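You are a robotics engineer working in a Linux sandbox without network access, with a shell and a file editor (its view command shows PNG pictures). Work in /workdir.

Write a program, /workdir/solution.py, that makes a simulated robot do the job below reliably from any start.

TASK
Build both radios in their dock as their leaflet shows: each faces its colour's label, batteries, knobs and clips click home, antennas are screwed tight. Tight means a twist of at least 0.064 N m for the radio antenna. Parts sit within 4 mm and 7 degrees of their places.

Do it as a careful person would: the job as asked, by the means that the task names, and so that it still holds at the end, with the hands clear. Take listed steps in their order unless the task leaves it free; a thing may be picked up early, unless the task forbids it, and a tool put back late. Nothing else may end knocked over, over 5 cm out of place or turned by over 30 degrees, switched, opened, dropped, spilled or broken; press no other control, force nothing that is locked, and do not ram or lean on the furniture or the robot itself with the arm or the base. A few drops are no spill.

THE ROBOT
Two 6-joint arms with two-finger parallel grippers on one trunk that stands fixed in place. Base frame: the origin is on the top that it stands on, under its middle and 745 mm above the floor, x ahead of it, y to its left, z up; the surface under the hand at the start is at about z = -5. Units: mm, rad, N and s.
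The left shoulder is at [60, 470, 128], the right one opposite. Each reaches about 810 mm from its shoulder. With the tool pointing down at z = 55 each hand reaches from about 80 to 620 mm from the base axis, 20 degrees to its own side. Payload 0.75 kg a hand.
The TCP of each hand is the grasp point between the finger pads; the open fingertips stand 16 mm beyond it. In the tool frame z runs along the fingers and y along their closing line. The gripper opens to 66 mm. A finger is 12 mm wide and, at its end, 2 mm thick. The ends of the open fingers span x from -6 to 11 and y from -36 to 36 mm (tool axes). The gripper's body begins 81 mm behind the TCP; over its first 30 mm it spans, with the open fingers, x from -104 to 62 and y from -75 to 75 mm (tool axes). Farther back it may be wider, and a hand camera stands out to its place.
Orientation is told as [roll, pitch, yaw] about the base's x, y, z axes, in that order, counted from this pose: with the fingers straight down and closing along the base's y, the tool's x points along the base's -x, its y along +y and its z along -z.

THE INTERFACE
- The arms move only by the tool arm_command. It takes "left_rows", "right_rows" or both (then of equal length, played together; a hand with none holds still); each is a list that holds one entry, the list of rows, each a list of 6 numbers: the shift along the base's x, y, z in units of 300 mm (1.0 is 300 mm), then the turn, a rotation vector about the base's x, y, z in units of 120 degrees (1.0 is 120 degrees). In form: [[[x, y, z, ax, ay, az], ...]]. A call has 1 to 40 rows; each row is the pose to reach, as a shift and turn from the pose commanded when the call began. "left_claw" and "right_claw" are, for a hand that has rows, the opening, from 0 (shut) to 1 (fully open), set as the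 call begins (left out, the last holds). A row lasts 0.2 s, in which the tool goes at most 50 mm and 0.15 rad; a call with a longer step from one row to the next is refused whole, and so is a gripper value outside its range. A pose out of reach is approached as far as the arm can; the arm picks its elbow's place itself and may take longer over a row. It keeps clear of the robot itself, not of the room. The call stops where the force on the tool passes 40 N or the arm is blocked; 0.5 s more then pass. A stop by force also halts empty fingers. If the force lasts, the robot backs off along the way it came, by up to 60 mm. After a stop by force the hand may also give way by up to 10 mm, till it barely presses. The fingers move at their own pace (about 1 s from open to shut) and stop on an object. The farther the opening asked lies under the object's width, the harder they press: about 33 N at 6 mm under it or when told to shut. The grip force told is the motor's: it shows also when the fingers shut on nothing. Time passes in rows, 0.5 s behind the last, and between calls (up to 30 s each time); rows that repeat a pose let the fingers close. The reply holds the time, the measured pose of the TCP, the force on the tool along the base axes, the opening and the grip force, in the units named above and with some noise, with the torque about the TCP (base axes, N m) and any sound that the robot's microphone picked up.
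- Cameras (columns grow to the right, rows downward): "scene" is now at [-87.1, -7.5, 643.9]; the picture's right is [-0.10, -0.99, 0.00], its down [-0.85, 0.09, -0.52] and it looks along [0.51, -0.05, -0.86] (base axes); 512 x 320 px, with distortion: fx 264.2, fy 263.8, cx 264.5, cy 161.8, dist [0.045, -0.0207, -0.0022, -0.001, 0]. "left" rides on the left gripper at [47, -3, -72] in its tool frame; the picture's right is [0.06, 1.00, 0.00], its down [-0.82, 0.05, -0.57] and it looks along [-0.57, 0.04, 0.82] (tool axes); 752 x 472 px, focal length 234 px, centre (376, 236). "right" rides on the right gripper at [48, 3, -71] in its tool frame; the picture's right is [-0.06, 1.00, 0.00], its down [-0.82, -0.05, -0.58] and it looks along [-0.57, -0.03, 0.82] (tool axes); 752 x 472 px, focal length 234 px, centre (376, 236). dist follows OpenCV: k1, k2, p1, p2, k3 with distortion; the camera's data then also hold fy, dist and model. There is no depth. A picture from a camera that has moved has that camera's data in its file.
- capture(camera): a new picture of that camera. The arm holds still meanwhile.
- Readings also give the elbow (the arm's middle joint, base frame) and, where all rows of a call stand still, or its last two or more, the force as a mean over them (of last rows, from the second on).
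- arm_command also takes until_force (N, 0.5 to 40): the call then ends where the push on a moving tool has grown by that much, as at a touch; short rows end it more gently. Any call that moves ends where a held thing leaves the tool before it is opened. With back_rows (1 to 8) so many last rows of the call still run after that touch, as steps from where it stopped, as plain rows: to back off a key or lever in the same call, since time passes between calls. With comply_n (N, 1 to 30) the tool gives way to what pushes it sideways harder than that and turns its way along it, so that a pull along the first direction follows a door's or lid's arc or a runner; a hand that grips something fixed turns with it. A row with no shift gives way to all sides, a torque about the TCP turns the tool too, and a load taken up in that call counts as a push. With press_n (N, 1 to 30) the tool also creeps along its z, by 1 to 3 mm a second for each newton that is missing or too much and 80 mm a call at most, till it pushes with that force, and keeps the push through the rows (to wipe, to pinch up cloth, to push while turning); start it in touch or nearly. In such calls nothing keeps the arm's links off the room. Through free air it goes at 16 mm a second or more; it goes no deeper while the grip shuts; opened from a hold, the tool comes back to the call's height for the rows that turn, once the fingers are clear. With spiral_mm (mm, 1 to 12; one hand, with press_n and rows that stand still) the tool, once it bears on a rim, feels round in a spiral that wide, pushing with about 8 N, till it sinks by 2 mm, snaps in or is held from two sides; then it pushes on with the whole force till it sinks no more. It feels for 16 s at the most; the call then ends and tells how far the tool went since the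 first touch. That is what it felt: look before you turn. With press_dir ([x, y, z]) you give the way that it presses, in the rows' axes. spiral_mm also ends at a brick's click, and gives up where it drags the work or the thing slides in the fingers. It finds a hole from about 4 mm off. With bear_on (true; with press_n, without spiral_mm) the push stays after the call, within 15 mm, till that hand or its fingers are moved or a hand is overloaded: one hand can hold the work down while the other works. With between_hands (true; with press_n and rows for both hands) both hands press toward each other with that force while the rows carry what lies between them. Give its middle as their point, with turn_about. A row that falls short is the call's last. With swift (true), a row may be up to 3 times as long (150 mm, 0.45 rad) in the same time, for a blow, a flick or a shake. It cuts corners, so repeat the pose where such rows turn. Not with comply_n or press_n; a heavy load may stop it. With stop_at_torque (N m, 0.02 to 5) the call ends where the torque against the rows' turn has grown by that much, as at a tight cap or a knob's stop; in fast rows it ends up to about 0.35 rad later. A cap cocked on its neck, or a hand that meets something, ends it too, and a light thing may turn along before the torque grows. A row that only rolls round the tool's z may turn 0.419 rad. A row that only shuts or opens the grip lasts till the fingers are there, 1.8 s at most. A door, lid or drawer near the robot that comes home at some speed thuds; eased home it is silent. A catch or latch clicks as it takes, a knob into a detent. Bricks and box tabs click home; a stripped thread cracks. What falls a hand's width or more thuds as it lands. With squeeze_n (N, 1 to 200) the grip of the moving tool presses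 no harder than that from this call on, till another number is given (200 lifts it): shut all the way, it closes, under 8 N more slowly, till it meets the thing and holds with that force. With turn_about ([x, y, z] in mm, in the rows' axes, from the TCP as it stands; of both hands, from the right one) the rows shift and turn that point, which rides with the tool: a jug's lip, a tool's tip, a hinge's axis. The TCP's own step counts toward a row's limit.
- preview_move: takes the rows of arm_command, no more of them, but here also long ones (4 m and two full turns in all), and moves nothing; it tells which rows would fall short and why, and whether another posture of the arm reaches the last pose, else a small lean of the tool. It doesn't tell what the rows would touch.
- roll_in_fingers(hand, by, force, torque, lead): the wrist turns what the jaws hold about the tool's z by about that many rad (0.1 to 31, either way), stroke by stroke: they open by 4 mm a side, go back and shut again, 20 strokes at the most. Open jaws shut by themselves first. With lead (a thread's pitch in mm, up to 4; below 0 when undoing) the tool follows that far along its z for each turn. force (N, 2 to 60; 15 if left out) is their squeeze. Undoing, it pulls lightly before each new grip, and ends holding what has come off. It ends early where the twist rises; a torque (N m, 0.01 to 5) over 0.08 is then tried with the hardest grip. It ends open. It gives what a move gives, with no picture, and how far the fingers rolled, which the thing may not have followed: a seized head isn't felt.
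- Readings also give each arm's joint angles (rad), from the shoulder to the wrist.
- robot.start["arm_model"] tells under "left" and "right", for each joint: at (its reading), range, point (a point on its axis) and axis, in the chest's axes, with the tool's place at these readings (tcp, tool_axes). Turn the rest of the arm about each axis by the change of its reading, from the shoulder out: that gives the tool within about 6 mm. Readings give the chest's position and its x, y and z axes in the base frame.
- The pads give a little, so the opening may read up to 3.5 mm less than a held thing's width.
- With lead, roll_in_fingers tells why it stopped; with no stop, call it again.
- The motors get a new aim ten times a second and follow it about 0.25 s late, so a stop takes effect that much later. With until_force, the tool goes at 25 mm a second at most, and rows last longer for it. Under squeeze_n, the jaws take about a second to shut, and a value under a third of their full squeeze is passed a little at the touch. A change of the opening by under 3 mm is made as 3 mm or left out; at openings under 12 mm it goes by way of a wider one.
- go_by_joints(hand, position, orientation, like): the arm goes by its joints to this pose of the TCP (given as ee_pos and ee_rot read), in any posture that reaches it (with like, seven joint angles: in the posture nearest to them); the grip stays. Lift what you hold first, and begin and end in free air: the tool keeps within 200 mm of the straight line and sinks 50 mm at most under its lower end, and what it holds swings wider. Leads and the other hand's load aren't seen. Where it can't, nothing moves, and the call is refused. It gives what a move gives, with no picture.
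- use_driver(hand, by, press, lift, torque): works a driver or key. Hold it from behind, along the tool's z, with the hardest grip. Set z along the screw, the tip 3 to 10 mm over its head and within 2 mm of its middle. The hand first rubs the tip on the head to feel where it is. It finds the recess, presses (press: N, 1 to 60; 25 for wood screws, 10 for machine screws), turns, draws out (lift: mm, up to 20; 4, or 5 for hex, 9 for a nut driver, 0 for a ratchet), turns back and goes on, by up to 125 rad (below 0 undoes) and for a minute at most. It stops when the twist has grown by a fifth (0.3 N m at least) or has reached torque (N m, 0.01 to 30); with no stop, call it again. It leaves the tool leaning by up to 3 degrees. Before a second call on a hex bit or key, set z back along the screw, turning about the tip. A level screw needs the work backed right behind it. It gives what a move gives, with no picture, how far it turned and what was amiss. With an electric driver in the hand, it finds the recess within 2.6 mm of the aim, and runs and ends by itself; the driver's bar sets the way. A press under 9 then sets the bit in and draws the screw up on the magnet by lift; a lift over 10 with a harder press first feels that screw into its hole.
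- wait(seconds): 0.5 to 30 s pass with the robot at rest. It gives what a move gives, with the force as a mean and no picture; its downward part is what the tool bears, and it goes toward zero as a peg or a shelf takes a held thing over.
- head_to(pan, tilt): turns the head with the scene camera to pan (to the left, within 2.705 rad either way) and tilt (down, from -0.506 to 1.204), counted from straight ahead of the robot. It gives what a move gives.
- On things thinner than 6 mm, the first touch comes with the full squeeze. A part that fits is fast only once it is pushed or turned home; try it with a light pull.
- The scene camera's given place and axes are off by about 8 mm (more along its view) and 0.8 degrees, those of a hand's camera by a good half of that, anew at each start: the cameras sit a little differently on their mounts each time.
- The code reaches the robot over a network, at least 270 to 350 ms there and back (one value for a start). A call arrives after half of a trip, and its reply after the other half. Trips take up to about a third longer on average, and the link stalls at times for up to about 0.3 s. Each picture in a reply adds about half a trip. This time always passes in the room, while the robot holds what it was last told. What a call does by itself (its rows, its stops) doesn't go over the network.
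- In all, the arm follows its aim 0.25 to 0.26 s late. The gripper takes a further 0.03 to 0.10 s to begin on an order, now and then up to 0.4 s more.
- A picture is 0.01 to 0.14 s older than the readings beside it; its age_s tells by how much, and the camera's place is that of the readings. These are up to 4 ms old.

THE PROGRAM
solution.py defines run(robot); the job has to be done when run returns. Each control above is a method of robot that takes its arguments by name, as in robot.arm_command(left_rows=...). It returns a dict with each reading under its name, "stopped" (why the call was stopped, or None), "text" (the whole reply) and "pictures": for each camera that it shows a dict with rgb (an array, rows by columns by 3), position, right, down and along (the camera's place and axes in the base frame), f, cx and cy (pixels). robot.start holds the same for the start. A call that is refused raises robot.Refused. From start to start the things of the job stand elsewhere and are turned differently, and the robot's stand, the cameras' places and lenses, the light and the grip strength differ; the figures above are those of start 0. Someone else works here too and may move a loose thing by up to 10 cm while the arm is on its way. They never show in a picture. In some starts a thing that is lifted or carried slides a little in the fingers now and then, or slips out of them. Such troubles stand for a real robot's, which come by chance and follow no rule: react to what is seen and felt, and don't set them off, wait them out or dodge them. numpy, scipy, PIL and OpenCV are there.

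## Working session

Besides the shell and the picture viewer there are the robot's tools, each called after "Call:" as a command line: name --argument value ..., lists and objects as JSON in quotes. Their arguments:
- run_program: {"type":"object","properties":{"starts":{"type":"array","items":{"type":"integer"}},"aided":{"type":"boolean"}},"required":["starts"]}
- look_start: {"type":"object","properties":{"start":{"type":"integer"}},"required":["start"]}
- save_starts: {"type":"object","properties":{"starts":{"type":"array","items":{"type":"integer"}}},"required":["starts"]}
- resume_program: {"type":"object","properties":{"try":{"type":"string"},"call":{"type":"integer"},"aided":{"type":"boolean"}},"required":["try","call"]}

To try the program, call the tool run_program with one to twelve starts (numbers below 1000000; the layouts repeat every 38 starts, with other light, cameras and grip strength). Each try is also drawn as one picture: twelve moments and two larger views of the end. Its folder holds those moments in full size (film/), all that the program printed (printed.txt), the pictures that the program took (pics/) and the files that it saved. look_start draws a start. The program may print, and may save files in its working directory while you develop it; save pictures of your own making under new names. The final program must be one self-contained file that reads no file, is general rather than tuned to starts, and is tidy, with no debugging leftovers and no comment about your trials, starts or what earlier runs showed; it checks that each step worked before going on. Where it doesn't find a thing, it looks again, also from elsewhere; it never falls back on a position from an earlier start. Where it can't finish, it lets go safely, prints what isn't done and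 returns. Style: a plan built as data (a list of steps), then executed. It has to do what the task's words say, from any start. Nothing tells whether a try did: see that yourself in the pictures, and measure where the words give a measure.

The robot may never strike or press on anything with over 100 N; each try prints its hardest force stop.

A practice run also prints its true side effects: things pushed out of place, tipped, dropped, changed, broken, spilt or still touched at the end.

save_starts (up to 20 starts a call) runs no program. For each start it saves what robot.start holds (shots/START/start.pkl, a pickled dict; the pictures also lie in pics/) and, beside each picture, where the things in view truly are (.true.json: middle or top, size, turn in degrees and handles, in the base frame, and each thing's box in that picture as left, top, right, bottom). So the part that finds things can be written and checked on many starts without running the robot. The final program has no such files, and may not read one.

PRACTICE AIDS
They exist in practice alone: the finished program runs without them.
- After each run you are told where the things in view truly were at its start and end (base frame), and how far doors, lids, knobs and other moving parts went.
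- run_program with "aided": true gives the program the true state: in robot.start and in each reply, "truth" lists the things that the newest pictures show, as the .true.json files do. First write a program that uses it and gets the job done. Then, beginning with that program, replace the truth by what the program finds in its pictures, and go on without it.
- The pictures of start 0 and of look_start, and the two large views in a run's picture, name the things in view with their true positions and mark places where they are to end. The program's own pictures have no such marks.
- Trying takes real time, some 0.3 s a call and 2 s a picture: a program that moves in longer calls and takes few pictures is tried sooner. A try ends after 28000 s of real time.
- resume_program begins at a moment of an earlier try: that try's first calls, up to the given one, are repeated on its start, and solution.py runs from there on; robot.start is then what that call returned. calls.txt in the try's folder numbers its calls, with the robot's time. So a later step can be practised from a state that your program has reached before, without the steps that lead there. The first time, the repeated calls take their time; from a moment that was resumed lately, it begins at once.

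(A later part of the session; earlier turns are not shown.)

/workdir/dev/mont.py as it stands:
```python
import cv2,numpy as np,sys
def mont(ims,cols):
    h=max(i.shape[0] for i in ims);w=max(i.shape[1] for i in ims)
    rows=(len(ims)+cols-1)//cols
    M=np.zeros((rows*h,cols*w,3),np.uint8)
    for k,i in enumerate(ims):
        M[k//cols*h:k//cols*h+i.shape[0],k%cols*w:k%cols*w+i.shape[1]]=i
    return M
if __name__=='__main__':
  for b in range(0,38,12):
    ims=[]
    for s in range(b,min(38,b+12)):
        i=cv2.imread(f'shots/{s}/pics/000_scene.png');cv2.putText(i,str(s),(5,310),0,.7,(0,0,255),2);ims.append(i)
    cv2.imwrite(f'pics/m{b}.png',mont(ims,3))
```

View /workdir/pics/a.png

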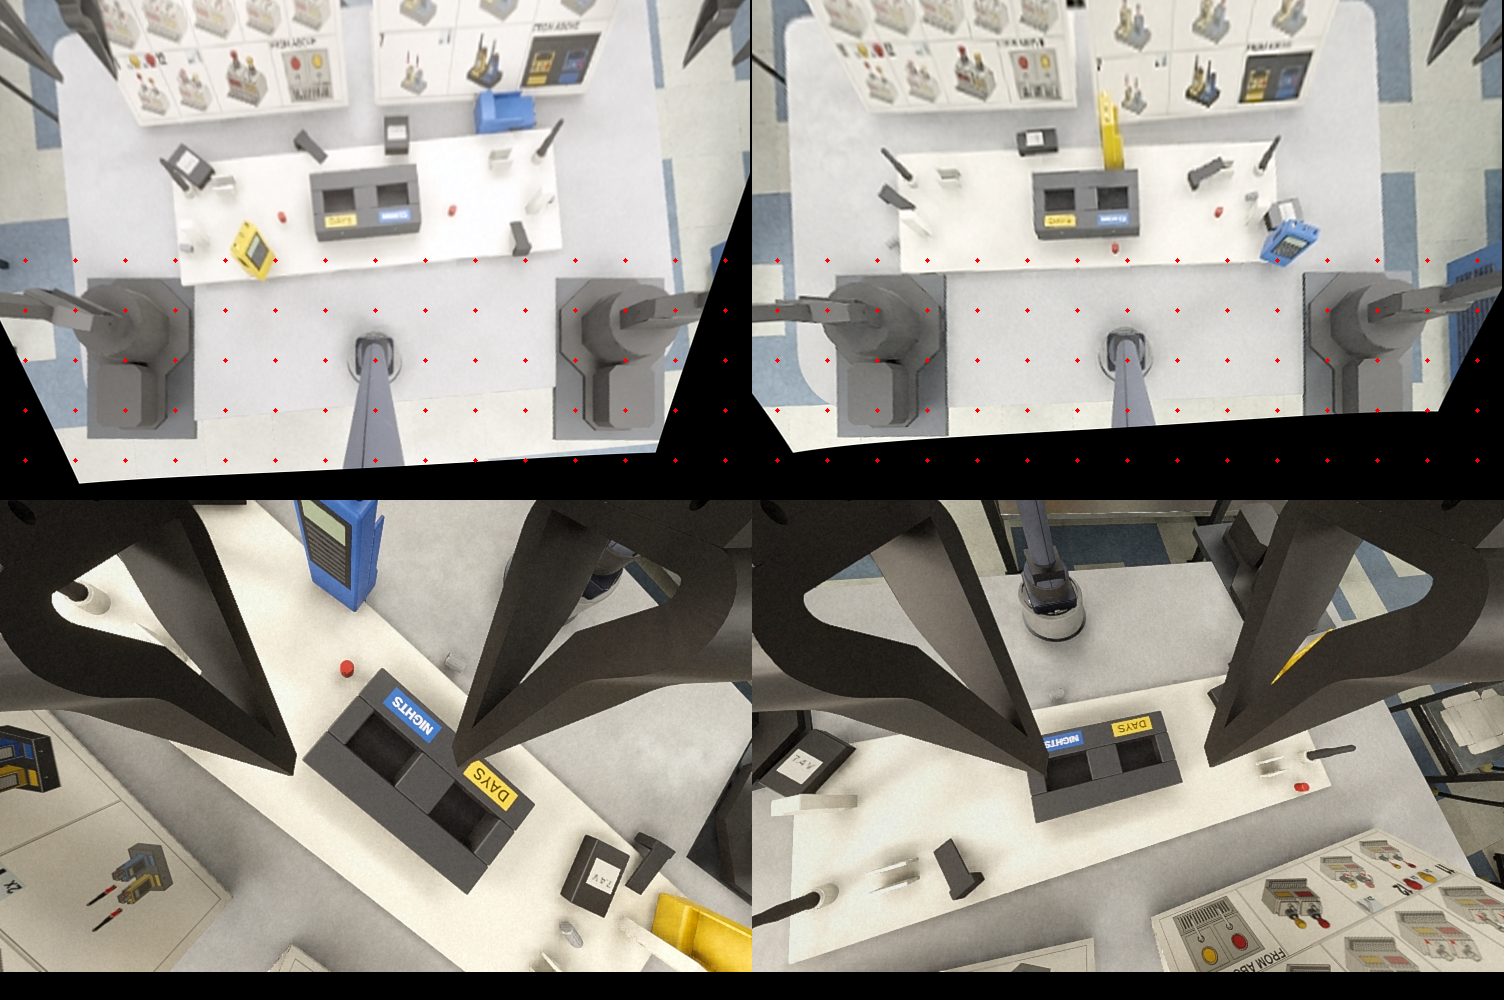

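```bash
cd /workdir && ls -la . src dev runs && cat src/a_geometry.py
```

```text
.:
total 44
drwxr-xr-x  8 agent agent 4096 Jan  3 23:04 .
drwxr-xr-x 22 root  root  4096 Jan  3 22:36 ..
drwxr-xr-x  2 agent agent 4096 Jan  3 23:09 dev
drwxr-xr-x  2 agent agent 4096 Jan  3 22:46 pics
drwxr-xr-x 15 agent agent 4096 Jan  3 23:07 runs
drwxr-xr-x 40 agent agent 4096 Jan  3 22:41 shots
-rw-r--r--  1 agent agent 4331 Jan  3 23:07 solution.py
drwxr-xr-x  2 agent agent 4096 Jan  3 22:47 src
drwxr-xr-x  3 agent agent 4096 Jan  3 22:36 start0

dev:
total 309788
drwxr-xr-x 2 agent agent      4096 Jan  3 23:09 .
drwxr-xr-x 8 agent agent      4096 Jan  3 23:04 ..
-rw-r--r-- 1 agent agent      1512 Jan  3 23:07 cal0.py
-rw-r--r-- 1 agent agent  61526901 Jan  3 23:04 cal2.pkl
-rw-r--r-- 1 agent agent  61523254 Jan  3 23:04 cal22.pkl
-rw-r--r-- 1 agent agent  61526063 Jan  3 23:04 cal4.pkl
-rw-r--r-- 1 agent agent      2473 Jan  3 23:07 calib.pkl
-rw-r--r-- 1 agent agent       538 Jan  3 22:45 crops.py
-rw-r--r-- 1 agent agent      2338 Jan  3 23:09 fing0.py
-rw-r--r-- 1 agent agent   8438978 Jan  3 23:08 hull.npy
-rw-r--r-- 1 agent agent      1700 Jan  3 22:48 kin0.py
-rw-r--r-- 1 agent agent      2085 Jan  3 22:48 lib0.py
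-rw-r--r-- 1 agent agent        73 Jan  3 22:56 mk0.sh
-rw-r--r-- 1 agent agent      3038 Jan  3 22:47 model0.py
-rw-r--r-- 1 agent agent       566 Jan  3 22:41 mont.py
-rw-r--r-- 1 agent agent       905 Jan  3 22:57 plot.py
-rw-r--r-- 1 agent agent       685 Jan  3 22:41 tab.py
-rw-r--r-- 1 agent agent      6917 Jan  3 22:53 vis0.py
-rw-r--r-- 1 agent agent 124115842 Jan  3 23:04 vt2.pkl

runs:
total 60
drwxr-xr-x 15 agent agent 4096 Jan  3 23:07 .
drwxr-xr-x  8 agent agent 4096 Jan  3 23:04 ..
drwxr-xr-x  3 agent agent 4096 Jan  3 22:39 002_start1
drwxr-xr-x  4 agent agent 4096 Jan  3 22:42 004_start2
drwxr-xr-x  4 agent agent 4096 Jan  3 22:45 005_start2
drwxr-xr-x  4 agent agent 4096 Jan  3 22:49 006_start2
drwxr-xr-x  4 agent agent 4096 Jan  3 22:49 006_start29
drwxr-xr-x  4 agent agent 4096 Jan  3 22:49 006_start4
drwxr-xr-x  4 agent agent 4096 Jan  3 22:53 007_start2
drwxr-xr-x  4 agent agent 4096 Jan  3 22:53 007_start22
drwxr-xr-x  4 agent agent 4096 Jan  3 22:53 007_start4
drwxr-xr-x  4 agent agent 4096 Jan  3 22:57 008_start2
drwxr-xr-x  4 agent agent 4096 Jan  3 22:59 009_start2
drwxr-xr-x  4 agent agent 4096 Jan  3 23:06 010_start2
drwxr-xr-x  4 agent agent 4096 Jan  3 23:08 011_start2

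src:
total 16
drwxr-xr-x 2 agent agent 4096 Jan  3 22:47 .
drwxr-xr-x 8 agent agent 4096 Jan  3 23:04 ..
-rw-r--r-- 1 agent agent 4835 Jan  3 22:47 a_geometry.py
import itertools

import cv2
import numpy as np
from scipy.spatial import ConvexHull
from scipy.spatial.transform import Rotation

# ---------------------------------------------------------------- poses (4 x 4, mm)

DEG = np.pi / 180
X, Y, Z = np.eye(3)


def unit(v):
    v = np.asarray(v, float)
    return v / np.maximum(np.linalg.norm(v, axis=-1, keepdims=True), 1e-9)


def length(v):
    return np.linalg.norm(v, axis=-1)


def rot(vector):
    return cv2.Rodrigues(np.array(vector, float))[0]


def rotvec(matrix):
    return Rotation.from_matrix(matrix[..., :3, :3]).as_rotvec()


def pose(place=(0, 0, 0), turn=np.eye(3)):
    result = np.eye(4)
    result[:3, :3], result[:3, 3] = turn, place
    return result


def inv(frame):
    return pose(-frame[:3, :3].T @ frame[:3, 3], frame[:3, :3].T)


def carry(frame, points):
    return np.asarray(points, float) @ frame[:3, :3].T + frame[:3, 3]


def moved(frame, shift, turn=(0, 0, 0)):
    """The frame shifted, and turned about its own origin, along the outer axes."""
    return pose(frame[:3, 3] + shift, rot(turn) @ frame[:3, :3])


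def change(start, end):
    """The shift and turn, as six numbers, with which moved() leads from start to end."""
    return np.r_[end[:3, 3] - start[:3, 3], rotvec(end[:3, :3] @ start[:3, :3].T)]


def swing(a, b):
    """The shortest turn that takes direction a to direction b."""
    axis = np.cross(a, b)
    return unit(axis) * np.arctan2(length(axis), np.dot(a, b))


def axes(z, y):
    """The orientation with this z axis whose y axis is nearest to y."""
    x = unit(np.cross(y, z))
    return np.stack([x, np.cross(unit(z), x), unit(z)], -1)


# ---------------------------------------------------------------- shapes

# Each ink is the mix of red, green and blue that is higher inside an outline than outside.
NONE, DARK, LIGHT, YELLOW, BLUE, RED, GREY = range(7)
INKS = np.array([[0, 0, 0], [-.33, -.34, -.33], [.33, .34, .33], [.5, .5, -1], [-1, 0, 1],
                 [1, -.5, -.5], [.33, .34, .33]], np.float32)


class Solid:
    """A convex piece: the hull of some corners, grown by a rounding."""

    def __init__(self, corners, ink=NONE, rounding=0.0, spacing=2.5):
        self.corners, self.ink, self.rounding = np.array(corners, float), ink, rounding
        hull = ConvexHull(self.corners)
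        planes = hull.equations[np.unique(hull.equations.round(3) + 0.0, axis=0, return_index=True)[1]]
        self.normals, self.offsets = planes[:, :3], planes[:, 3] - rounding
        edges = {}
        for i, near in enumerate(hull.neighbors):
            for j in near:
                one, other = hull.equations[i, :3], hull.equations[j, :3]
                if i < j and one @ other < 0.9999:
                    edges[tuple(sorted(set(hull.simplices[i]) & set(hull.simplices[j])))] = one, other
        samples = []
        for (i, j), (one, other) in sorted(edges.items()):
            a, run = self.corners[i], self.corners[j] - self.corners[i]
            count = int(length(run) / spacing + 0.731)
            samples += [(a + run * (k + .5) / count, unit(run), one, other) for k in range(count)]
        self.samples = np.array(samples).reshape(-1, 4, 3)

    def distance(self, points):
        return (points @ self.normals.T + self.offsets).max(-1)

    def entry(self, eye, points):
        """At what share of the way from the eye to each point the piece begins (inf: missed)."""
        slope, height = (points - eye) @ self.normals.T, self.normals @ eye + self.offsets
        cut = -height / np.where(np.abs(slope) < 1e-9, 1e-9, slope)
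        near, far = np.where(slope < 0, cut, 0).max(1), np.where(slope >= 0, cut, np.inf).min(1)
        return np.where(near < far, near, np.inf)

    def outline(self, eye):
        """Points of the outline as seen from the eye, and the way out of it at each."""
        point, run, one, other = self.samples.transpose(1, 0, 2)
        ray = point - eye
        rim = ((ray * one).sum(1) + self.rounding) * ((ray * other).sum(1) + self.rounding) < 0
        out = unit(np.cross(run[rim], ray[rim]))
        out *= np.sign((out * (one + other)[rim]).sum(1))[:, None]
        return point[rim] + self.rounding * out, out


def box(x, y, z, ink=NONE, rounding=0.0, spacing=2.5):
    spans = [(min(s) + rounding, max(s) - rounding) for s in (x, y, z)]
    return Solid(list(itertools.product(*spans)), ink, rounding, spacing)


def lathe(x, y, rings, ink=NONE, rounding=0.0, spacing=2.0, sides=20):
    """An upright round piece; rings are (height, radius)."""
    angles = (np.arange(sides) + .5) * 2 * np.pi / sides
    low, high = rings[0][0] + rounding, rings[-1][0] - rounding
    return Solid([(x + (r - rounding) * np.cos(a), y + (r - rounding) * np.sin(a), np.clip(z, low, high))
                  for z, r in rings for a in angles], ink, rounding, spacing)
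```

```bash
cd /workdir && cat dev/kin0.py dev/lib0.py dev/mk0.sh dev/tab.py
```

```text
from lib0 import *
SH={'left':np.array([60,470,128.]),'right':np.array([60,-470,128.])}
UP=np.array([59.55,0,300]);FORE=300.;TOOL=199.7
SG={'left':np.array([-1,1,1,-1,1,-1]),'right':np.ones(6)}
def joints(o,h): return np.array(o[h+'_joint angles'])[[0,1,3,4,5,6]]*SG[h]
def fk(q,h):
    A=Rz(q[0]);e=SH[h]+A@Ry(q[1])@UP;B=A@Ry(q[1]+q[2]);w=e+B[:,2]*FORE
    R=B@Rz(q[3])@Ry(q[4])@Rz(q[5]);return w+R[:,2]*TOOL,R
def ik(p,R,h,like=None):
    w=p-R[:,2]*TOOL-SH[h];q0=np.arctan2(w[1],w[0]);r=np.hypot(w[0],w[1]);d=np.hypot(r,w[2]);U=np.linalg.norm(UP);o=np.arctan2(UP[0],UP[2])
    a=np.arctan2(r,w[2])-np.arccos(np.clip((U*U+d*d-FORE**2)/(2*U*d),-1,1))
    b=np.arccos(np.clip((d*d-U*U-FORE**2)/(2*U*FORE),-1,1))
    M=(Rz(q0)@Ry(a+b)).T@R
    q=np.array([q0,a-o,b+o,np.arctan2(M[1,2],M[0,2]),np.arccos(np.clip(M[2,2],-1,1)),np.arctan2(M[2,1],-M[2,0])])
    return q
LO=np.array([-3.05,-1.81,.035,-3.05,-1.83,-3.05]);HI=np.array([3.05,1.22,3.1,3.05,2.199,3.05])
def play(s,path,claw=None,hold=1,**kw):
    path=list(path);path+=path[-1:]*hold
    while path:
        part,path=path[:40],path[40:]
        rows=[list(np.r_[(p-s.p)/300,vr(R@s.R.T)/np.radians(120)]) for p,R in part]
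        a={s.h+'_rows':[rows]}
        if claw is not None:a[s.h+'_claw']=claw
        o=s.r.arm_command(**a,**kw);s.p,s.R=part[-1]
        LOG.append(('go',s.h,s.p,s.R,o,part))
        if o['stopped']:print('STOP',o['stopped'])
    return o
def goq(s,q,**kw):
    q0=ik(s.p,s.R,s.h)
    n=1
    while True:
        P=[fk(q0+(q-q0)*k/n,s.h) for k in range(n+1)]
        if all(np.linalg.norm(a[0]-b[0])<40 and np.linalg.norm(vr(a[1]@b[1].T))<.14 for a,b in zip(P,P[1:])):break
        n+=1
    return play(s,P[1:],**kw)
import numpy as np, pickle, os, time
from scipy.spatial.transform import Rotation as Rot
R0=np.diag([-1.,1,-1])
def rpy(r): return Rot.from_euler('xyz',r).as_matrix()@R0
def rv(v): return Rot.from_rotvec(v).as_matrix()
def vr(R): return Rot.from_matrix(R).as_rotvec()
def unit(v): v=np.array(v,float); return v/np.linalg.norm(v)
LOG=[]
class Arm:
    def __init__(s,robot,h):
        s.r=robot;s.h=h;st=robot.start
        s.p=np.array(st[h+'_ee_pos']);s.R=rpy(st[h+'_ee_rot'])
        c=st['pictures'].get(h)
        if c is not None:
            s.cp=s.R.T@(c['position']-s.p);s.cR=s.R.T@np.c_[c['right'],c['down'],c['along']]
    def go(s,p,R,claw=None,step=30,hold=1,**kw):
        p=np.array(p,float)
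        d=p-s.p;w=vr(R@s.R.T)
        n=int(max(np.linalg.norm(d)/step,np.linalg.norm(w)/.14))+1
        rows=[list(np.r_[d*k/n/300,w*k/n/np.radians(120)]) for k in range(1,n+1)]
        rows+=rows[-1:]*hold
        a={s.h+'_rows':[rows]}
        if claw is not None:a[s.h+'_claw']=claw
        o=s.r.arm_command(**a,**kw)
        s.p=p;s.R=R
        if o['stopped']:print('STOP',o['stopped'])
        LOG.append(('go',s.h,p,R,o))
        return o
    def look(s,eye,at,down,**kw):
        z=unit(np.array(at,float)-eye);x=unit(np.cross(down,z));C=np.c_[x,np.cross(z,x),z]
        R=C@s.cR.T;R=Rot.from_matrix(R).as_matrix()
        s.go(eye-R@s.cp,R,**kw)
        return s.cap()
    def cap(s,c=None):
        o=s.r.capture(camera=c or s.h);LOG.append(('cap',s.h,s.p,s.R,o));return o
def dump(): pickle.dump(LOG,open('log.pkl','wb'))
def Rz(a): c,s=np.cos(a),np.sin(a);return np.array([[c,-s,0],[s,c,0],[0,0,1.]])
def Ry(a): c,s=np.cos(a),np.sin(a);return np.array([[c,0,s],[0,1.,0],[-s,0,c]])
def Rx(a): c,s=np.cos(a),np.sin(a);return np.array([[1.,0,0],[0,c,-s],[0,s,c]])
D=np.pi/180
def view(A,at,yaw,pitch,dist,via=230,side=0):
    R=Rz(yaw*D)@Ry(-pitch*D)@R0
    d=unit(-A.cp+[side,0,0])
    p=np.array(at)-R@(d*dist+A.cp)
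    if via:
        A.go([*A.p[:2],max(via,A.p[2])],A.R,hold=0)
        A.go([*p[:2],max(via,p[2])],R,hold=0)
    A.go(p,R,hold=2)
    return A.cap()
cat /workdir/dev/lib0.py; grep -v "^from lib0" /workdir/dev/kin0.py; cat
import json,glob,numpy as np
def truth(s):
    out={}
    for c in ('scene','right','left'):
        for t in json.load(open(f'/workdir/shots/{s}/pics/000_{c}.true.json'))['things']:
            out[(t['name'],tuple(t['centre']))]=t
    return list(out.values())
if __name__=='__main__':
  from collections import defaultdict
  D=defaultdict(list)
  for s in range(38):
    T=truth(s)
    for t in T: D[t['name']].append((s,t))
  for n,l in D.items():
    print('==',n,len(l),set(tuple(t['size']) for s,t in l), set(k for s,t in l for k in t))
    print('; '.join('%d:%d,%d,%d y%d t%d'%(s,*t['centre'],t['yaw'],t['tilt']) for s,t in l) if 'leaf' not in n and 'board' not in n else '')
```

```bash
cd /workdir && cat dev/vis0.py dev/model0.py
```

```text
import sys,pickle
sys.path[:0]=['/workdir/src','/workdir/dev']
from a_geometry import *
from mont import mont
np.set_printoptions(precision=2,suppress=True,linewidth=200)
BIAS=[0.]
class Thing:
    def __init__(s,name,solids,T,sig=None): s.name=name;s.solids=solids;s.pose=T;s.prior=T.copy();s.sig=sig
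class View:
    def __init__(s,p):
        s.rgb=p['rgb'];s.img=s.rgb.astype(np.float32);s.f=p['f'];s.c=np.array([p['cx'],p['cy']])-.5
        s.pose=pose(p['position'],Rotation.from_matrix(np.c_[p['right'],p['down'],p['along']]).as_matrix());s.prior=s.pose.copy();s.sig=np.r_[[30]*3,[.2]*3]
        s.mask=np.zeros(s.rgb.shape[:2],np.uint8)
    def project(s,P):
        q=carry(inv(s.pose),P);return s.f*q[:,:2]/np.maximum(q[:,2:],1e-3)+s.c
    def ray(s,uv): return np.c_[(np.atleast_2d(uv)-s.c)/s.f,np.ones(len(np.atleast_2d(uv)))]@s.pose[:3,:3].T
    def ground(s,uv,z):
        r=s.ray(uv);e=s.pose[:3,3];return e+r*((z-e[2])/r[:,2:])
def outline(v,t,things):
    eye=carry(inv(t.pose),v.pose[:3,3]);P=[];O=[];K=[];I=[]
    for k,s in enumerate(t.solids):
        if s.ink==NONE:continue
        p,o=s.outline(eye);P.append(p);O.append(o);K+= [k]*len(p);I+=[s.ink]*len(p)
    P=np.vstack(P);O=np.vstack(O);K=np.array(K);I=np.array(I,int)
    W=carry(t.pose,P);uv=v.project(W);h,w=v.mask.shape
    ok=(uv[:,0]>3)&(uv[:,0]<w-4)&(uv[:,1]>3)&(uv[:,1]<h-4)
    ok[ok]=v.mask[uv[ok,1].astype(int),uv[ok,0].astype(int)]==0
    Wo=carry(t.pose,P+.3*O)
    for u in things:
        iv=inv(u.pose);e=carry(iv,v.pose[:3,3]);q=carry(iv,Wo)
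        for k,s in enumerate(u.solids):
            i=np.flatnonzero(ok&~((K==k)&(u is t)))
            ok[i]=s.entry(e,q[i])>.998
    return np.flatnonzero(ok),P[ok],O[ok],I[ok]
def allpts(v,t,solids):
    eye=carry(inv(t.pose),v.pose[:3,3]);return np.vstack([s.outline(eye)[0] for s in solids if s.ink!=NONE])
def search(v,W,O,I,reach):
    uv=v.project(W);n=unit((O@v.pose[:3,:3])[:,:2])
    st=.5 if reach<8 else 1.
    s=np.arange(-reach-1.5,reach+1.6,st)
    m=(uv[:,None]+n[:,None]*s[None,:,None]).astype(np.float32);tt=np.c_[-n[:,1],n[:,0]][:,None].astype(np.float32)
    pr=sum(cv2.remap(v.img,m+k*tt,None,cv2.INTER_LINEAR,borderMode=cv2.BORDER_REPLICATE) for k in(-1,0,1))/3
    mk=cv2.remap(v.mask,m,None,cv2.INTER_NEAREST)
    c=(pr*INKS[I][:,None]).sum(2);k=int(1/st)
    g=(c[:,:-2*k]-c[:,2*k:]);s=s[k:-k];lum=pr.mean(2)[:,k:-k]
    g[I==GREY]=abs(g[I==GREY]);g[mk[:,k:-k]>0]=0
    pk=(g[:,1:-1]>=g[:,:-2])&(g[:,1:-1]>g[:,2:])
    rel=g/(lum+15)
    sc=np.where(pk,np.sqrt(np.maximum(rel[:,1:-1],0))*np.exp(-.5*(s[1:-1]/reach)**2),0)
    j=sc.argmax(1)+1;r=np.arange(len(j))
    a,b,d=g[r,j-1],g[r,j],g[r,j+1]
    off=s[j]+st*np.clip(.5*(a-d)/np.minimum(a-2*b+d,-1e-6),-.5,.5)
    L=pr.mean(2);li,lo=L[r,np.maximum(j-k,0)],L[r,np.minimum(j+3*k,L.shape[1]-1)]
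    off+=BIAS[0]*(lo-li)/(lo+li+1)
    w=np.clip((rel[r,j]-.04)/.2,0,1)*(sc.max(1)>0)
    return uv,n,off,w
def fit(views,things,reaches,par=None,build=None,free=(),verbose=False):
    for reach in reaches:
        var=[x for x in views+things if x.sig is not None];ix={id(x):6*k for k,x in enumerate(var)};N=6*len(var)+len(free)
        H=np.zeros((N,N));b=np.zeros(N);tot=[]
        for x in var:
            i=ix[id(x)];H[i:i+6,i:i+6]+=np.diag(1/x.sig**2);b[i:i+6]+=change(x.pose,x.prior)/x.sig**2
        for k in range(len(free)):H[6*len(var)+k,6*len(var)+k]+=1
        alt=[build({**par,f:par[f]+1e-4},f.split('_')[0]) for f in free]
        for v in views:
            for t in things:
                idx,P,O,I=outline(v,t,things)
                if len(P)<3:continue
                W=carry(t.pose,P);O=O@t.pose[:3,:3].T
                uv,n,off,w=search(v,W,O,I,reach)
                sc=max(reach/4,.5);w=w/(1+(off/sc)**2)**2/sc**2
                G=O*(v.f/carry(inv(v.pose),W)[:,2]/length((O@v.pose[:3,:3])[:,:2]))[:,None]
                J=np.zeros((len(P),N))
                if id(t) in ix:J[:,ix[id(t)]:ix[id(t)]+6]=np.c_[G,np.cross(W-t.pose[:3,3],G)]
                if id(v) in ix:J[:,ix[id(v)]:ix[id(v)]+6]=-np.c_[G,np.cross(W-v.pose[:3,3],G)]
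                for k,f in enumerate(free):
                    if f.split('_')[0]==t.name:
                        A=allpts(v,t,alt[k]);B=allpts(v,t,t.solids)
                        if A.shape==B.shape:J[:,6*len(var)+k]=(((A-B)[idx]/1e-4)@t.pose[:3,:3].T*G).sum(1)
                H+=J.T@(J*w[:,None]);b+=J.T@(w*off);tot+=list(abs(off[w>0]))
        d=np.linalg.solve(H,b)
        for x in var:i=ix[id(x)];x.pose=moved(x.pose,d[i:i+3],d[i+3:i+6])
        for k,f in enumerate(free):par[f]+=d[6*len(var)+k]
        if free:
            for t in things:t.solids=build(par,t.name)
        if verbose:print(reach,len(tot),np.median(tot))
def draw(v,things,z=2,bx=None,tag=None):
    bx=bx or (0,0,v.rgb.shape[1],v.rgb.shape[0])
    im=cv2.resize(v.rgb[bx[1]:bx[3],bx[0]:bx[2],::-1],None,fx=z,fy=z,interpolation=cv2.INTER_CUBIC)
    for t in things:
        if all(s.ink==NONE for s in t.solids):continue
        idx,P,O,I=outline(v,t,things)
        for p in (v.project(carry(t.pose,P))+.5-bx[:2])*z-.5:cv2.circle(im,(int(p[0]*8),int(p[1]*8)),6,(0,255,0),-1,cv2.LINE_AA,3)
    if tag is not None: cv2.putText(im,str(tag),(3,18),0,.6,(0,0,255),2)
    return im
def load(run):
    L=pickle.load(open(f'/workdir/runs/{run}/log.pkl','rb'));V=[]
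    for l in L:
        if l[0]=='cap':
            v=View(list(l[4]['pictures'].values())[0]);v.hand=l[1];v.read=o;v.truth=l[4].get('truth');v.cmd=pose(l[2],l[3]);V.append(v)
        else:o=l[4]
    return V
def finger_masks(V):
    for h in('left','right'):
        vs=[v for v in V if v.hand==h]
        if not vs:continue
        m=(np.percentile([v.rgb.max(2) for v in vs],80,axis=0)<75).astype(np.uint8);m[:150]=0
        m=cv2.dilate(cv2.morphologyEx(m,cv2.MORPH_OPEN,np.ones((3,3))),np.ones((11,11)))
        for v in vs:v.mask=m
def coarse(v,things,pivot,sig,rng=np.random.default_rng(0)):
    W=[];O=[];I=[]
    for t in things:
        idx,P,o,i=outline(v,t,things);W.append(carry(t.pose,P));O.append(o@t.pose[:3,:3].T);I.append(i)
    W=np.vstack(W);O=np.vstack(O);I=np.concatenate(I);k=np.flatnonzero((I!=GREY)&(length(W-v.pose[:3,3])<520));k=rng.permutation(k)[:500];W,O,I=W[k],O[k],I[k]
    n=unit((O@v.pose[:3,:3])[:,:2]);mu=np.zeros(6);C=np.diag(sig**2)
    for d in (7,7,5,5,4,3,2):
        im=cv2.GaussianBlur(v.img,(0,0),d*.6);x=rng.multivariate_normal(mu,C,600)
        Rm=Rotation.from_rotvec(x[:,3:]).as_matrix()
        Wk=(W-pivot-x[:,None,:3])@Rm+pivot
        uv=v.project(Wk.reshape(-1,3)).reshape(600,-1,2)
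        g=lambda m:cv2.remap(im,m.astype('f4'),None,1,borderMode=cv2.BORDER_REPLICATE)
        s=((g(uv-n*d)-g(uv+n*d))*INKS[I]).sum(2);s=(np.tanh(s/60)*(cv2.remap(v.mask,uv.astype('f4'),None,0)==0)).mean(1)
        e=x[np.argsort(-s)[:30]];mu=e.mean(0);C=np.cov(e.T)*1.3
    R=rot(mu[3:]);v.pose=pose(pivot+mu[:3]+R@(v.pose[:3,3]-pivot),R@v.pose[:3,:3]);return s.max()
from vis0 import *
par=dict(dock_px=48,dock_pw=29,dock_y0=-19,dock_y1=23,dock_lx=48,dock_lw=28,dock_l0=-49,dock_l1=-27,dock_r=1.5,dock_br=1.,
 dock_sx=245,dock_sw=18,dock_sy=75,dock_sg=9,dock_st=4,dock_sh=20,dock_qx=310,dock_qw=15,dock_q0=-20,dock_q1=-4,dock_ar=11,dock_ah=12,
 body_y1=2,body_h=110,body_r=3,body_lh=30,body_lw=28,body_lr=2,body_rh=85,body_ri=25,body_ry=18,body_sx=19,body_sy=-9,body_sr=3,body_s0=45,body_s1=100,body_sw=22,body_t0=65,body_t1=90,body_tw=6,
 bat_r=1.5,bat_lw=19,bat_l0=-15,bat_l1=15,clip_h=22,clip_w=12,clip_t=3,clip_r=1.5,grey_R=7.4,grey_r=.5,red_R=7.4,red_r=.5,ant_r0=7.5,ant_h0=14,ant_r1=5.5,ant_h1=45,ant_h2=50,ant_r2=4,ant_r3=3.5)
def build(p,n):
    g=lambda k:p[n+'_'+k]
    if n=='dock':
        S=[box((-100,100),(-55,55),(0,42),DARK,g('r'),4),box((-380,380),(-110,130),(-10,0),LIGHT,g('br'),8)]
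        for s,ink in((-1,YELLOW),(1,BLUE)):
            S+=[box((s*g('lx')-g('lw'),s*g('lx')+g('lw')),(g('l0'),g('l1')),(42.1,42.3),ink),box((s*g('px')-g('pw'),s*g('px')+g('pw')),(g('y0'),g('y1')),(42,42.05),DARK)]
            for k in(-1,1):S+=[box((s*g('sx')-g('sw'),s*g('sx')+g('sw')),(g('sy')+k*g('sg'),g('sy')+k*(g('sg')+g('st'))),(0,g('sh')),GREY,.5)]
            S+=[box((s*g('qx')-g('qw'),s*g('qx')+g('qw')),(g('q0'),g('q1')),(0,62),GREY,1),lathe(s*345,70,[(0,g('ar')),(g('ah'),g('ar'))],GREY)]
        return S
    if n=='body':
        S=[box((-28,28),(-20,g('y1')),(-59,g('h')-59),YELLOW,g('r')),box((-g('lw'),g('lw')),(-3,20),(-59,g('lh')-59),YELLOW,g('lr'))]
        for s in(-1,1):S+=[box((s*g('ri'),s*28),(0,g('ry')),(g('lh')-61,g('rh')-59),YELLOW,.5)]
        S+=[lathe(s*g('sx'),g('sy'),[(g('h')-59,g('sr')),(59,g('sr'))],BLUE if s>=0 else NONE,.5,1.,12) for s in(-1,0,1)]
        S+=[box((-g('sw'),g('sw')),(-20.3,-20.1),(g('s0')-59,g('s1')-59),DARK),box((-28.3,-28.1),(g('sy')-g('tw'),g('sy')+g('tw')),(g('t0')-59,g('t1')-59),DARK)]
        return S
    if n=='bat':return [box((-24,24),(-8,8),(-39,39),DARK,g('r')),box((-g('lw'),g('lw')),(8.1,8.3),(g('l0'),g('l1')),LIGHT)]
    if n=='clip':return [box((-15,15),(-10.5,10.5),(g('h'),34),DARK,g('r')),box((-g('w'),g('w')),(10.5-g('t'),10.5),(-34,g('h')+1),DARK,.4)]
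    if n=='grey':return [lathe(0,0,[(-11,g('R')),(11,g('R'))],GREY,g('r'))]
    if n=='red':return [lathe(0,0,[(-8.5,g('R')),(8.5,g('R'))],RED,g('r'))]
    if n=='ant':return [lathe(0,0,[(-42.5,g('r0')),(g('h0')-42.5,g('r0'))],DARK),lathe(0,0,[(g('h0')-42.5,g('r1')),(g('h1')-42.5,g('r1')),(g('h2')-42.5,g('r2'))],DARK),lathe(0,0,[(g('h2')-44,g('r2')),(42.5,g('r3'))],DARK,1.)]
NM={'yellow radio body':'body','battery pack':'bat','belt clip':'clip','grey channel knob':'grey','red volume knob':'red','radio antenna':'ant','twin radio dock':'dock'}
def things_of(truth,par):
    T=[]
    for t in truth:
        if t['name'] in NM:
            n=NM[t['name']];P=pose(t['centre'],rot(Z*t['yaw']*DEG)@rot(X*t['tilt']*DEG))
            if n=='dock':P[2,3]-=21
            T.append(Thing(n,build(par,n),P,np.r_[.4,.4,.4,.002,.002,.006]));T[-1].sig0=T[-1].sig
    return T
```

```bash
cd /workdir && cat dev/cal0.py dev/fing0.py dev/mont.py dev/crops.py dev/plot.py; cat solution.py | tail -30; ls runs/007_start2 runs/007_start2/film | head -40; ls pics
```

```text
from model0 import *
import kin0
from scipy.optimize import least_squares
def jac(q,h):
    T=pose(*kin0.fk(q,h));return np.array([change(T,pose(*kin0.fk(q+1e-5*e,h)))/1e-5 for e in np.eye(6)]).T
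def readq(o,h):return kin0.ik(np.array(o[h+'_ee_pos']),kin0.rpy(o[h+'_ee_rot']),h)
def tool(x,q,h,j=None):
    j=jac(q,h) if j is None else j
    S=pose(kin0.SH[h]);return S@pose(x[6:9],rot(x[9:12]/500))@inv(S)@pose(*kin0.fk(q+x[12:18]/500+x[18:24]*j[2]/300/500,h))
def calib(st,h,sag=1):
    V,T=pickle.load(open(f'/workdir/dev/cal{st}.pkl','rb'))
    vs=[v for v in V if v.hand==h]
    Rd=[pose(v.read[h+'_ee_pos'],kin0.rpy(v.read[h+'_ee_rot'])) for v in vs]
    M=inv(Rd[0])@vs[0].prior;M=moved(M,*np.mean([change(M,inv(r)@v.prior) for r,v in zip(Rd,vs)],0).reshape(2,3))
    Rd=[v.prior@inv(M) for v in vs]
    Q=np.array([kin0.ik(r[:3,3],r[:3,:3],h) for r in Rd]);J=[jac(q,h)*sag for q in Q]
    res=lambda x:np.r_[np.ravel([change(tool(x,q,h,j),v.pose@inv(moved(M,x[:3],x[3:6]/500)))*[1,1,1,300,300,300] for q,j,v in zip(Q,J,vs)]),x*.02]
    s=least_squares(res,np.zeros(24),loss='soft_l1');r=s.fun[:-24].reshape(-1,6)
    print(st,h,sag,np.sqrt(np.median(r**2,0))*1.48*[1,1,1,.19,.19,.19],'shift',s.x[6:9],'rot',s.x[9:12]*.115,'off',s.x[12:18]*.115,'sag',s.x[19:23]*.115)
    return s.x,moved(M,s.x[:3],s.x[3:6]/500)
if __name__=='__main__':
    C={}
    for st in(2,4,22):
        for h in('right','left'):
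            calib(st,h,0);C[st,h]=calib(st,h)
    pickle.dump(C,open('/workdir/dev/calib.pkl','wb'))
from cal0 import *
import vis0
C=pickle.load(open('/workdir/dev/calib.pkl','rb'))
BIAS[0]=.45
W=[]
for st in(2,4,22):
    V,T=pickle.load(open(f'/workdir/dev/cal{st}.pkl','rb'))
    for h in('right','left'):
        vs=[v for v in V if v.hand==h];v=vs[0];v.img=np.mean([u.rgb for u in vs],0).astype('f4');v.rgb=v.img.astype('u1');v.mask*=0
        v.pose=C[st,h][1];v.gap=66;v.cam=len(W);W.append(v)
for v in load('010_start2')[:4]:
    v.pose=C[2,'right'][1];v.gap=v.read['right_finger_gap'];v.cam=0;W.append(v);print(v.gap)
print(load('010_start2')[4].read['right_finger_gap'])
M0=[v.pose for v in W[:6]]
def fingers(p,gap):
    S=[]
    for s in(-1,1):
        sec=lambda z,xa,xb,yi,yo,xo:[(x,s*(gap/2+y),z) for x,y in((xa,yi),(xb,yi),(xa,yo),(xo,yo))]
        S+=[Solid(sec(16,p[0],p[1],p[2],p[3],p[1])+sec(-15,p[4],p[5],p[6],p[7],p[5]),DARK,0,1.),
            Solid(sec(-14,p[4],p[5],p[6]-.3,p[7],p[5])+sec(-35,-27,22,4,25,22)),
            Solid(sec(-33,-26,21,4,25,21)+sec(-45,-31,29,5,28,29)+sec(-56,-31,29,5.5,29,29)+sec(-72,-22,22,5.5,30,22))]
    return S
p0=np.array([-2,9,0,2,-17,17,2.5,18.]);x=np.r_[p0,np.zeros(36)]
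for reach in(8,8,5,4,3,2,2):
    obs=[]
    for v in W:
        v.pose=pose(x[8+6*v.cam:11+6*v.cam],rot(x[11+6*v.cam:14+6*v.cam]/100))@M0[v.cam]
        t=Thing('f',fingers(x,v.gap),np.eye(4));idx,P,O,I=outline(v,t,[t]);uv,n,off,w=search(v,P,O,I,reach)
        k=w>.5;J=[]
        for e in np.eye(8):
            # nearest sample of the changed shape
            A=allpts(v,t,fingers(x[:8]+e*1e-3,v.gap));j=length(A[None]-P[:,None]).argmin(1);d=(A[j]-P)/1e-3;d[length(d)>3]=0;J.append(d[k])
        obs.append((P[k],np.array(J),(uv+n*off[:,None])[k],n[k]))
    xl=x.copy()
    def res(x):
        r=[]
        for v,(P,J,uv,n) in zip(W,obs):
            v.pose=pose(x[8+6*v.cam:11+6*v.cam],rot(x[11+6*v.cam:14+6*v.cam]/100))@M0[v.cam]
            r.append(((v.project(P+np.tensordot(x[:8]-xl[:8],J,1))-uv)*n).sum(1))
        return np.r_[np.concatenate(r),(x[:8]-p0)*[1,1,10,2,1,1,1,1],(x[8:].reshape(6,6)*[3,3,2,8,8,1.5]).ravel()]
    s=least_squares(res,x,loss='cauchy',f_scale=reach/3);x=s.x;print(np.median(abs(s.fun)),x[:8])
print(x[8:].reshape(6,6));res(x)
cv2.imwrite('/workdir/pics/a.png',mont([draw(v,[Thing('f',fingers(x,v.gap),np.eye(4))],2,(190,160,570,330)) for v in (W[1],W[2],W[7],W[9])],2))
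import cv2,numpy as np,sys
def mont(ims,cols):
    h=max(i.shape[0] for i in ims);w=max(i.shape[1] for i in ims)
    rows=(len(ims)+cols-1)//cols
    M=np.zeros((rows*h,cols*w,3),np.uint8)
    for k,i in enumerate(ims):
        M[k//cols*h:k//cols*h+i.shape[0],k%cols*w:k%cols*w+i.shape[1]]=i
    return M
if __name__=='__main__':
  for b in range(0,38,12):
    ims=[]
    for s in range(b,min(38,b+12)):
        i=cv2.imread(f'shots/{s}/pics/000_scene.png');cv2.putText(i,str(s),(5,310),0,.7,(0,0,255),2);ims.append(i)
    cv2.imwrite(f'pics/m{b}.png',mont(ims,3))
import cv2,pickle,sys,numpy as np
sys.path.insert(0,'/workdir/dev')
from mont import mont
def caps(run):
    L=pickle.load(open(f'/workdir/runs/{run}/log.pkl','rb'))
    return [l for l in L if l[0]=='cap']
def pic(l): return list(l[4]['pictures'].values())[0]
def crop(l,box,z=2,rot=False,tag=None):
    i=pic(l)['rgb'][box[1]:box[3],box[0]:box[2],::-1]
    i=cv2.resize(i,None,fx=z,fy=z,interpolation=cv2.INTER_CUBIC)
    if rot:i=i[::-1,::-1].copy()
    if tag is not None: cv2.putText(i,str(tag),(3,18),0,.6,(0,0,255),2)
    return i
import cv2,numpy as np
COL=[(0,0,220),(0,150,0),(220,0,0),(0,160,200),(200,0,200),(120,120,0),(0,0,0)]
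def plot(Y,title='',w=1500,h=170,x=None):
    Y=np.array(Y,float).reshape(len(Y),-1);im=np.full((h,w,3),255,np.uint8);lo,hi=Y.min(),Y.max();x=np.arange(len(Y)) if x is None else np.array(x)
    fx=lambda v:int(50+(v-x.min())/(np.ptp(x)+1e-9)*(w-60));fy=lambda v:int(h-10-(v-lo)/(hi-lo+1e-9)*(h-20))
    st=10**np.floor(np.log10((hi-lo)/2+1e-9));st*=5 if (hi-lo)/st>15 else 2 if (hi-lo)/st>7 else 1
    for v in np.arange(np.ceil(lo/st)*st,hi,st):cv2.line(im,(50,fy(v)),(w,fy(v)),(215,)*3);cv2.putText(im,'%.3g'%v,(2,fy(v)+4),0,.4,(0,0,0))
    for k in range(Y.shape[1]):
        p=np.array([(fx(a),fy(b)) for a,b in zip(x,Y[:,k])]);cv2.polylines(im,[p],False,COL[k],1,cv2.LINE_AA)
        for a in p:cv2.circle(im,tuple(map(int,a)),2,COL[k],-1)
    cv2.putText(im,title,(55,14),0,.5,(0,0,0));return im
    path=list(path);path+=path[-1:]*hold
    while path:
        part,path=path[:40],path[40:]
        rows=[list(np.r_[(p-s.p)/300,vr(R@s.R.T)/np.radians(120)]) for p,R in part]
        a={s.h+'_rows':[rows]}
        if claw is not None:a[s.h+'_claw']=claw
        o=s.r.arm_command(**a,**kw);s.p,s.R=part[-1]
        LOG.append(('go',s.h,s.p,s.R,o,part))
        if o['stopped']:print('STOP',o['stopped'])
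    return o
def goq(s,q,**kw):
    q0=ik(s.p,s.R,s.h)
    n=1
    while True:
        P=[fk(q0+(q-q0)*k/n,s.h) for k in range(n+1)]
        if all(np.linalg.norm(a[0]-b[0])<40 and np.linalg.norm(vr(a[1]@b[1].T))<.14 for a,b in zip(P,P[1:])):break
        n+=1
    return play(s,P[1:],**kw)
def run(robot):
    R=Arm(robot,'right');R.R=R0;L=Arm(robot,'left');L.R=R0
    LOG.append(('start','left',0,0,robot.start))
    try:
        L.go([445,130,200],R0,claw=1);L.go([445,130,60],R0)
        eye=np.array([300,40,175.]);at=np.array([445,130,165.])
        z=unit(at-eye);x=unit(np.cross([0,0,1],z));C=np.c_[x,np.cross(z,x),z]
        RL=Rot.from_matrix(C@R.cR.T).as_matrix();q=ik(eye-RL@R.cp,RL,'right');print(q)
        goq(R,q)
        for a in np.arange(-170,171,20):
            q=ik(L.p,R0,'left');q[5]=a*D;goq(L,q,hold=2);R.cap()
    finally: dump()
runs/007_start2:
calls.txt
film
film.png
log.pkl
pics
printed.txt
solution.py

runs/007_start2/film:
00_0s.png
01_16s.png
02_42s.png
03_59s.png
04_79s.png
05_101s.png
06_131s.png
07_157s.png
08_188s.png
09_226s.png
10_272s.png
11_311s.png
a.png
b.png
m0.png
m12.png
m24.png
m36.png
```

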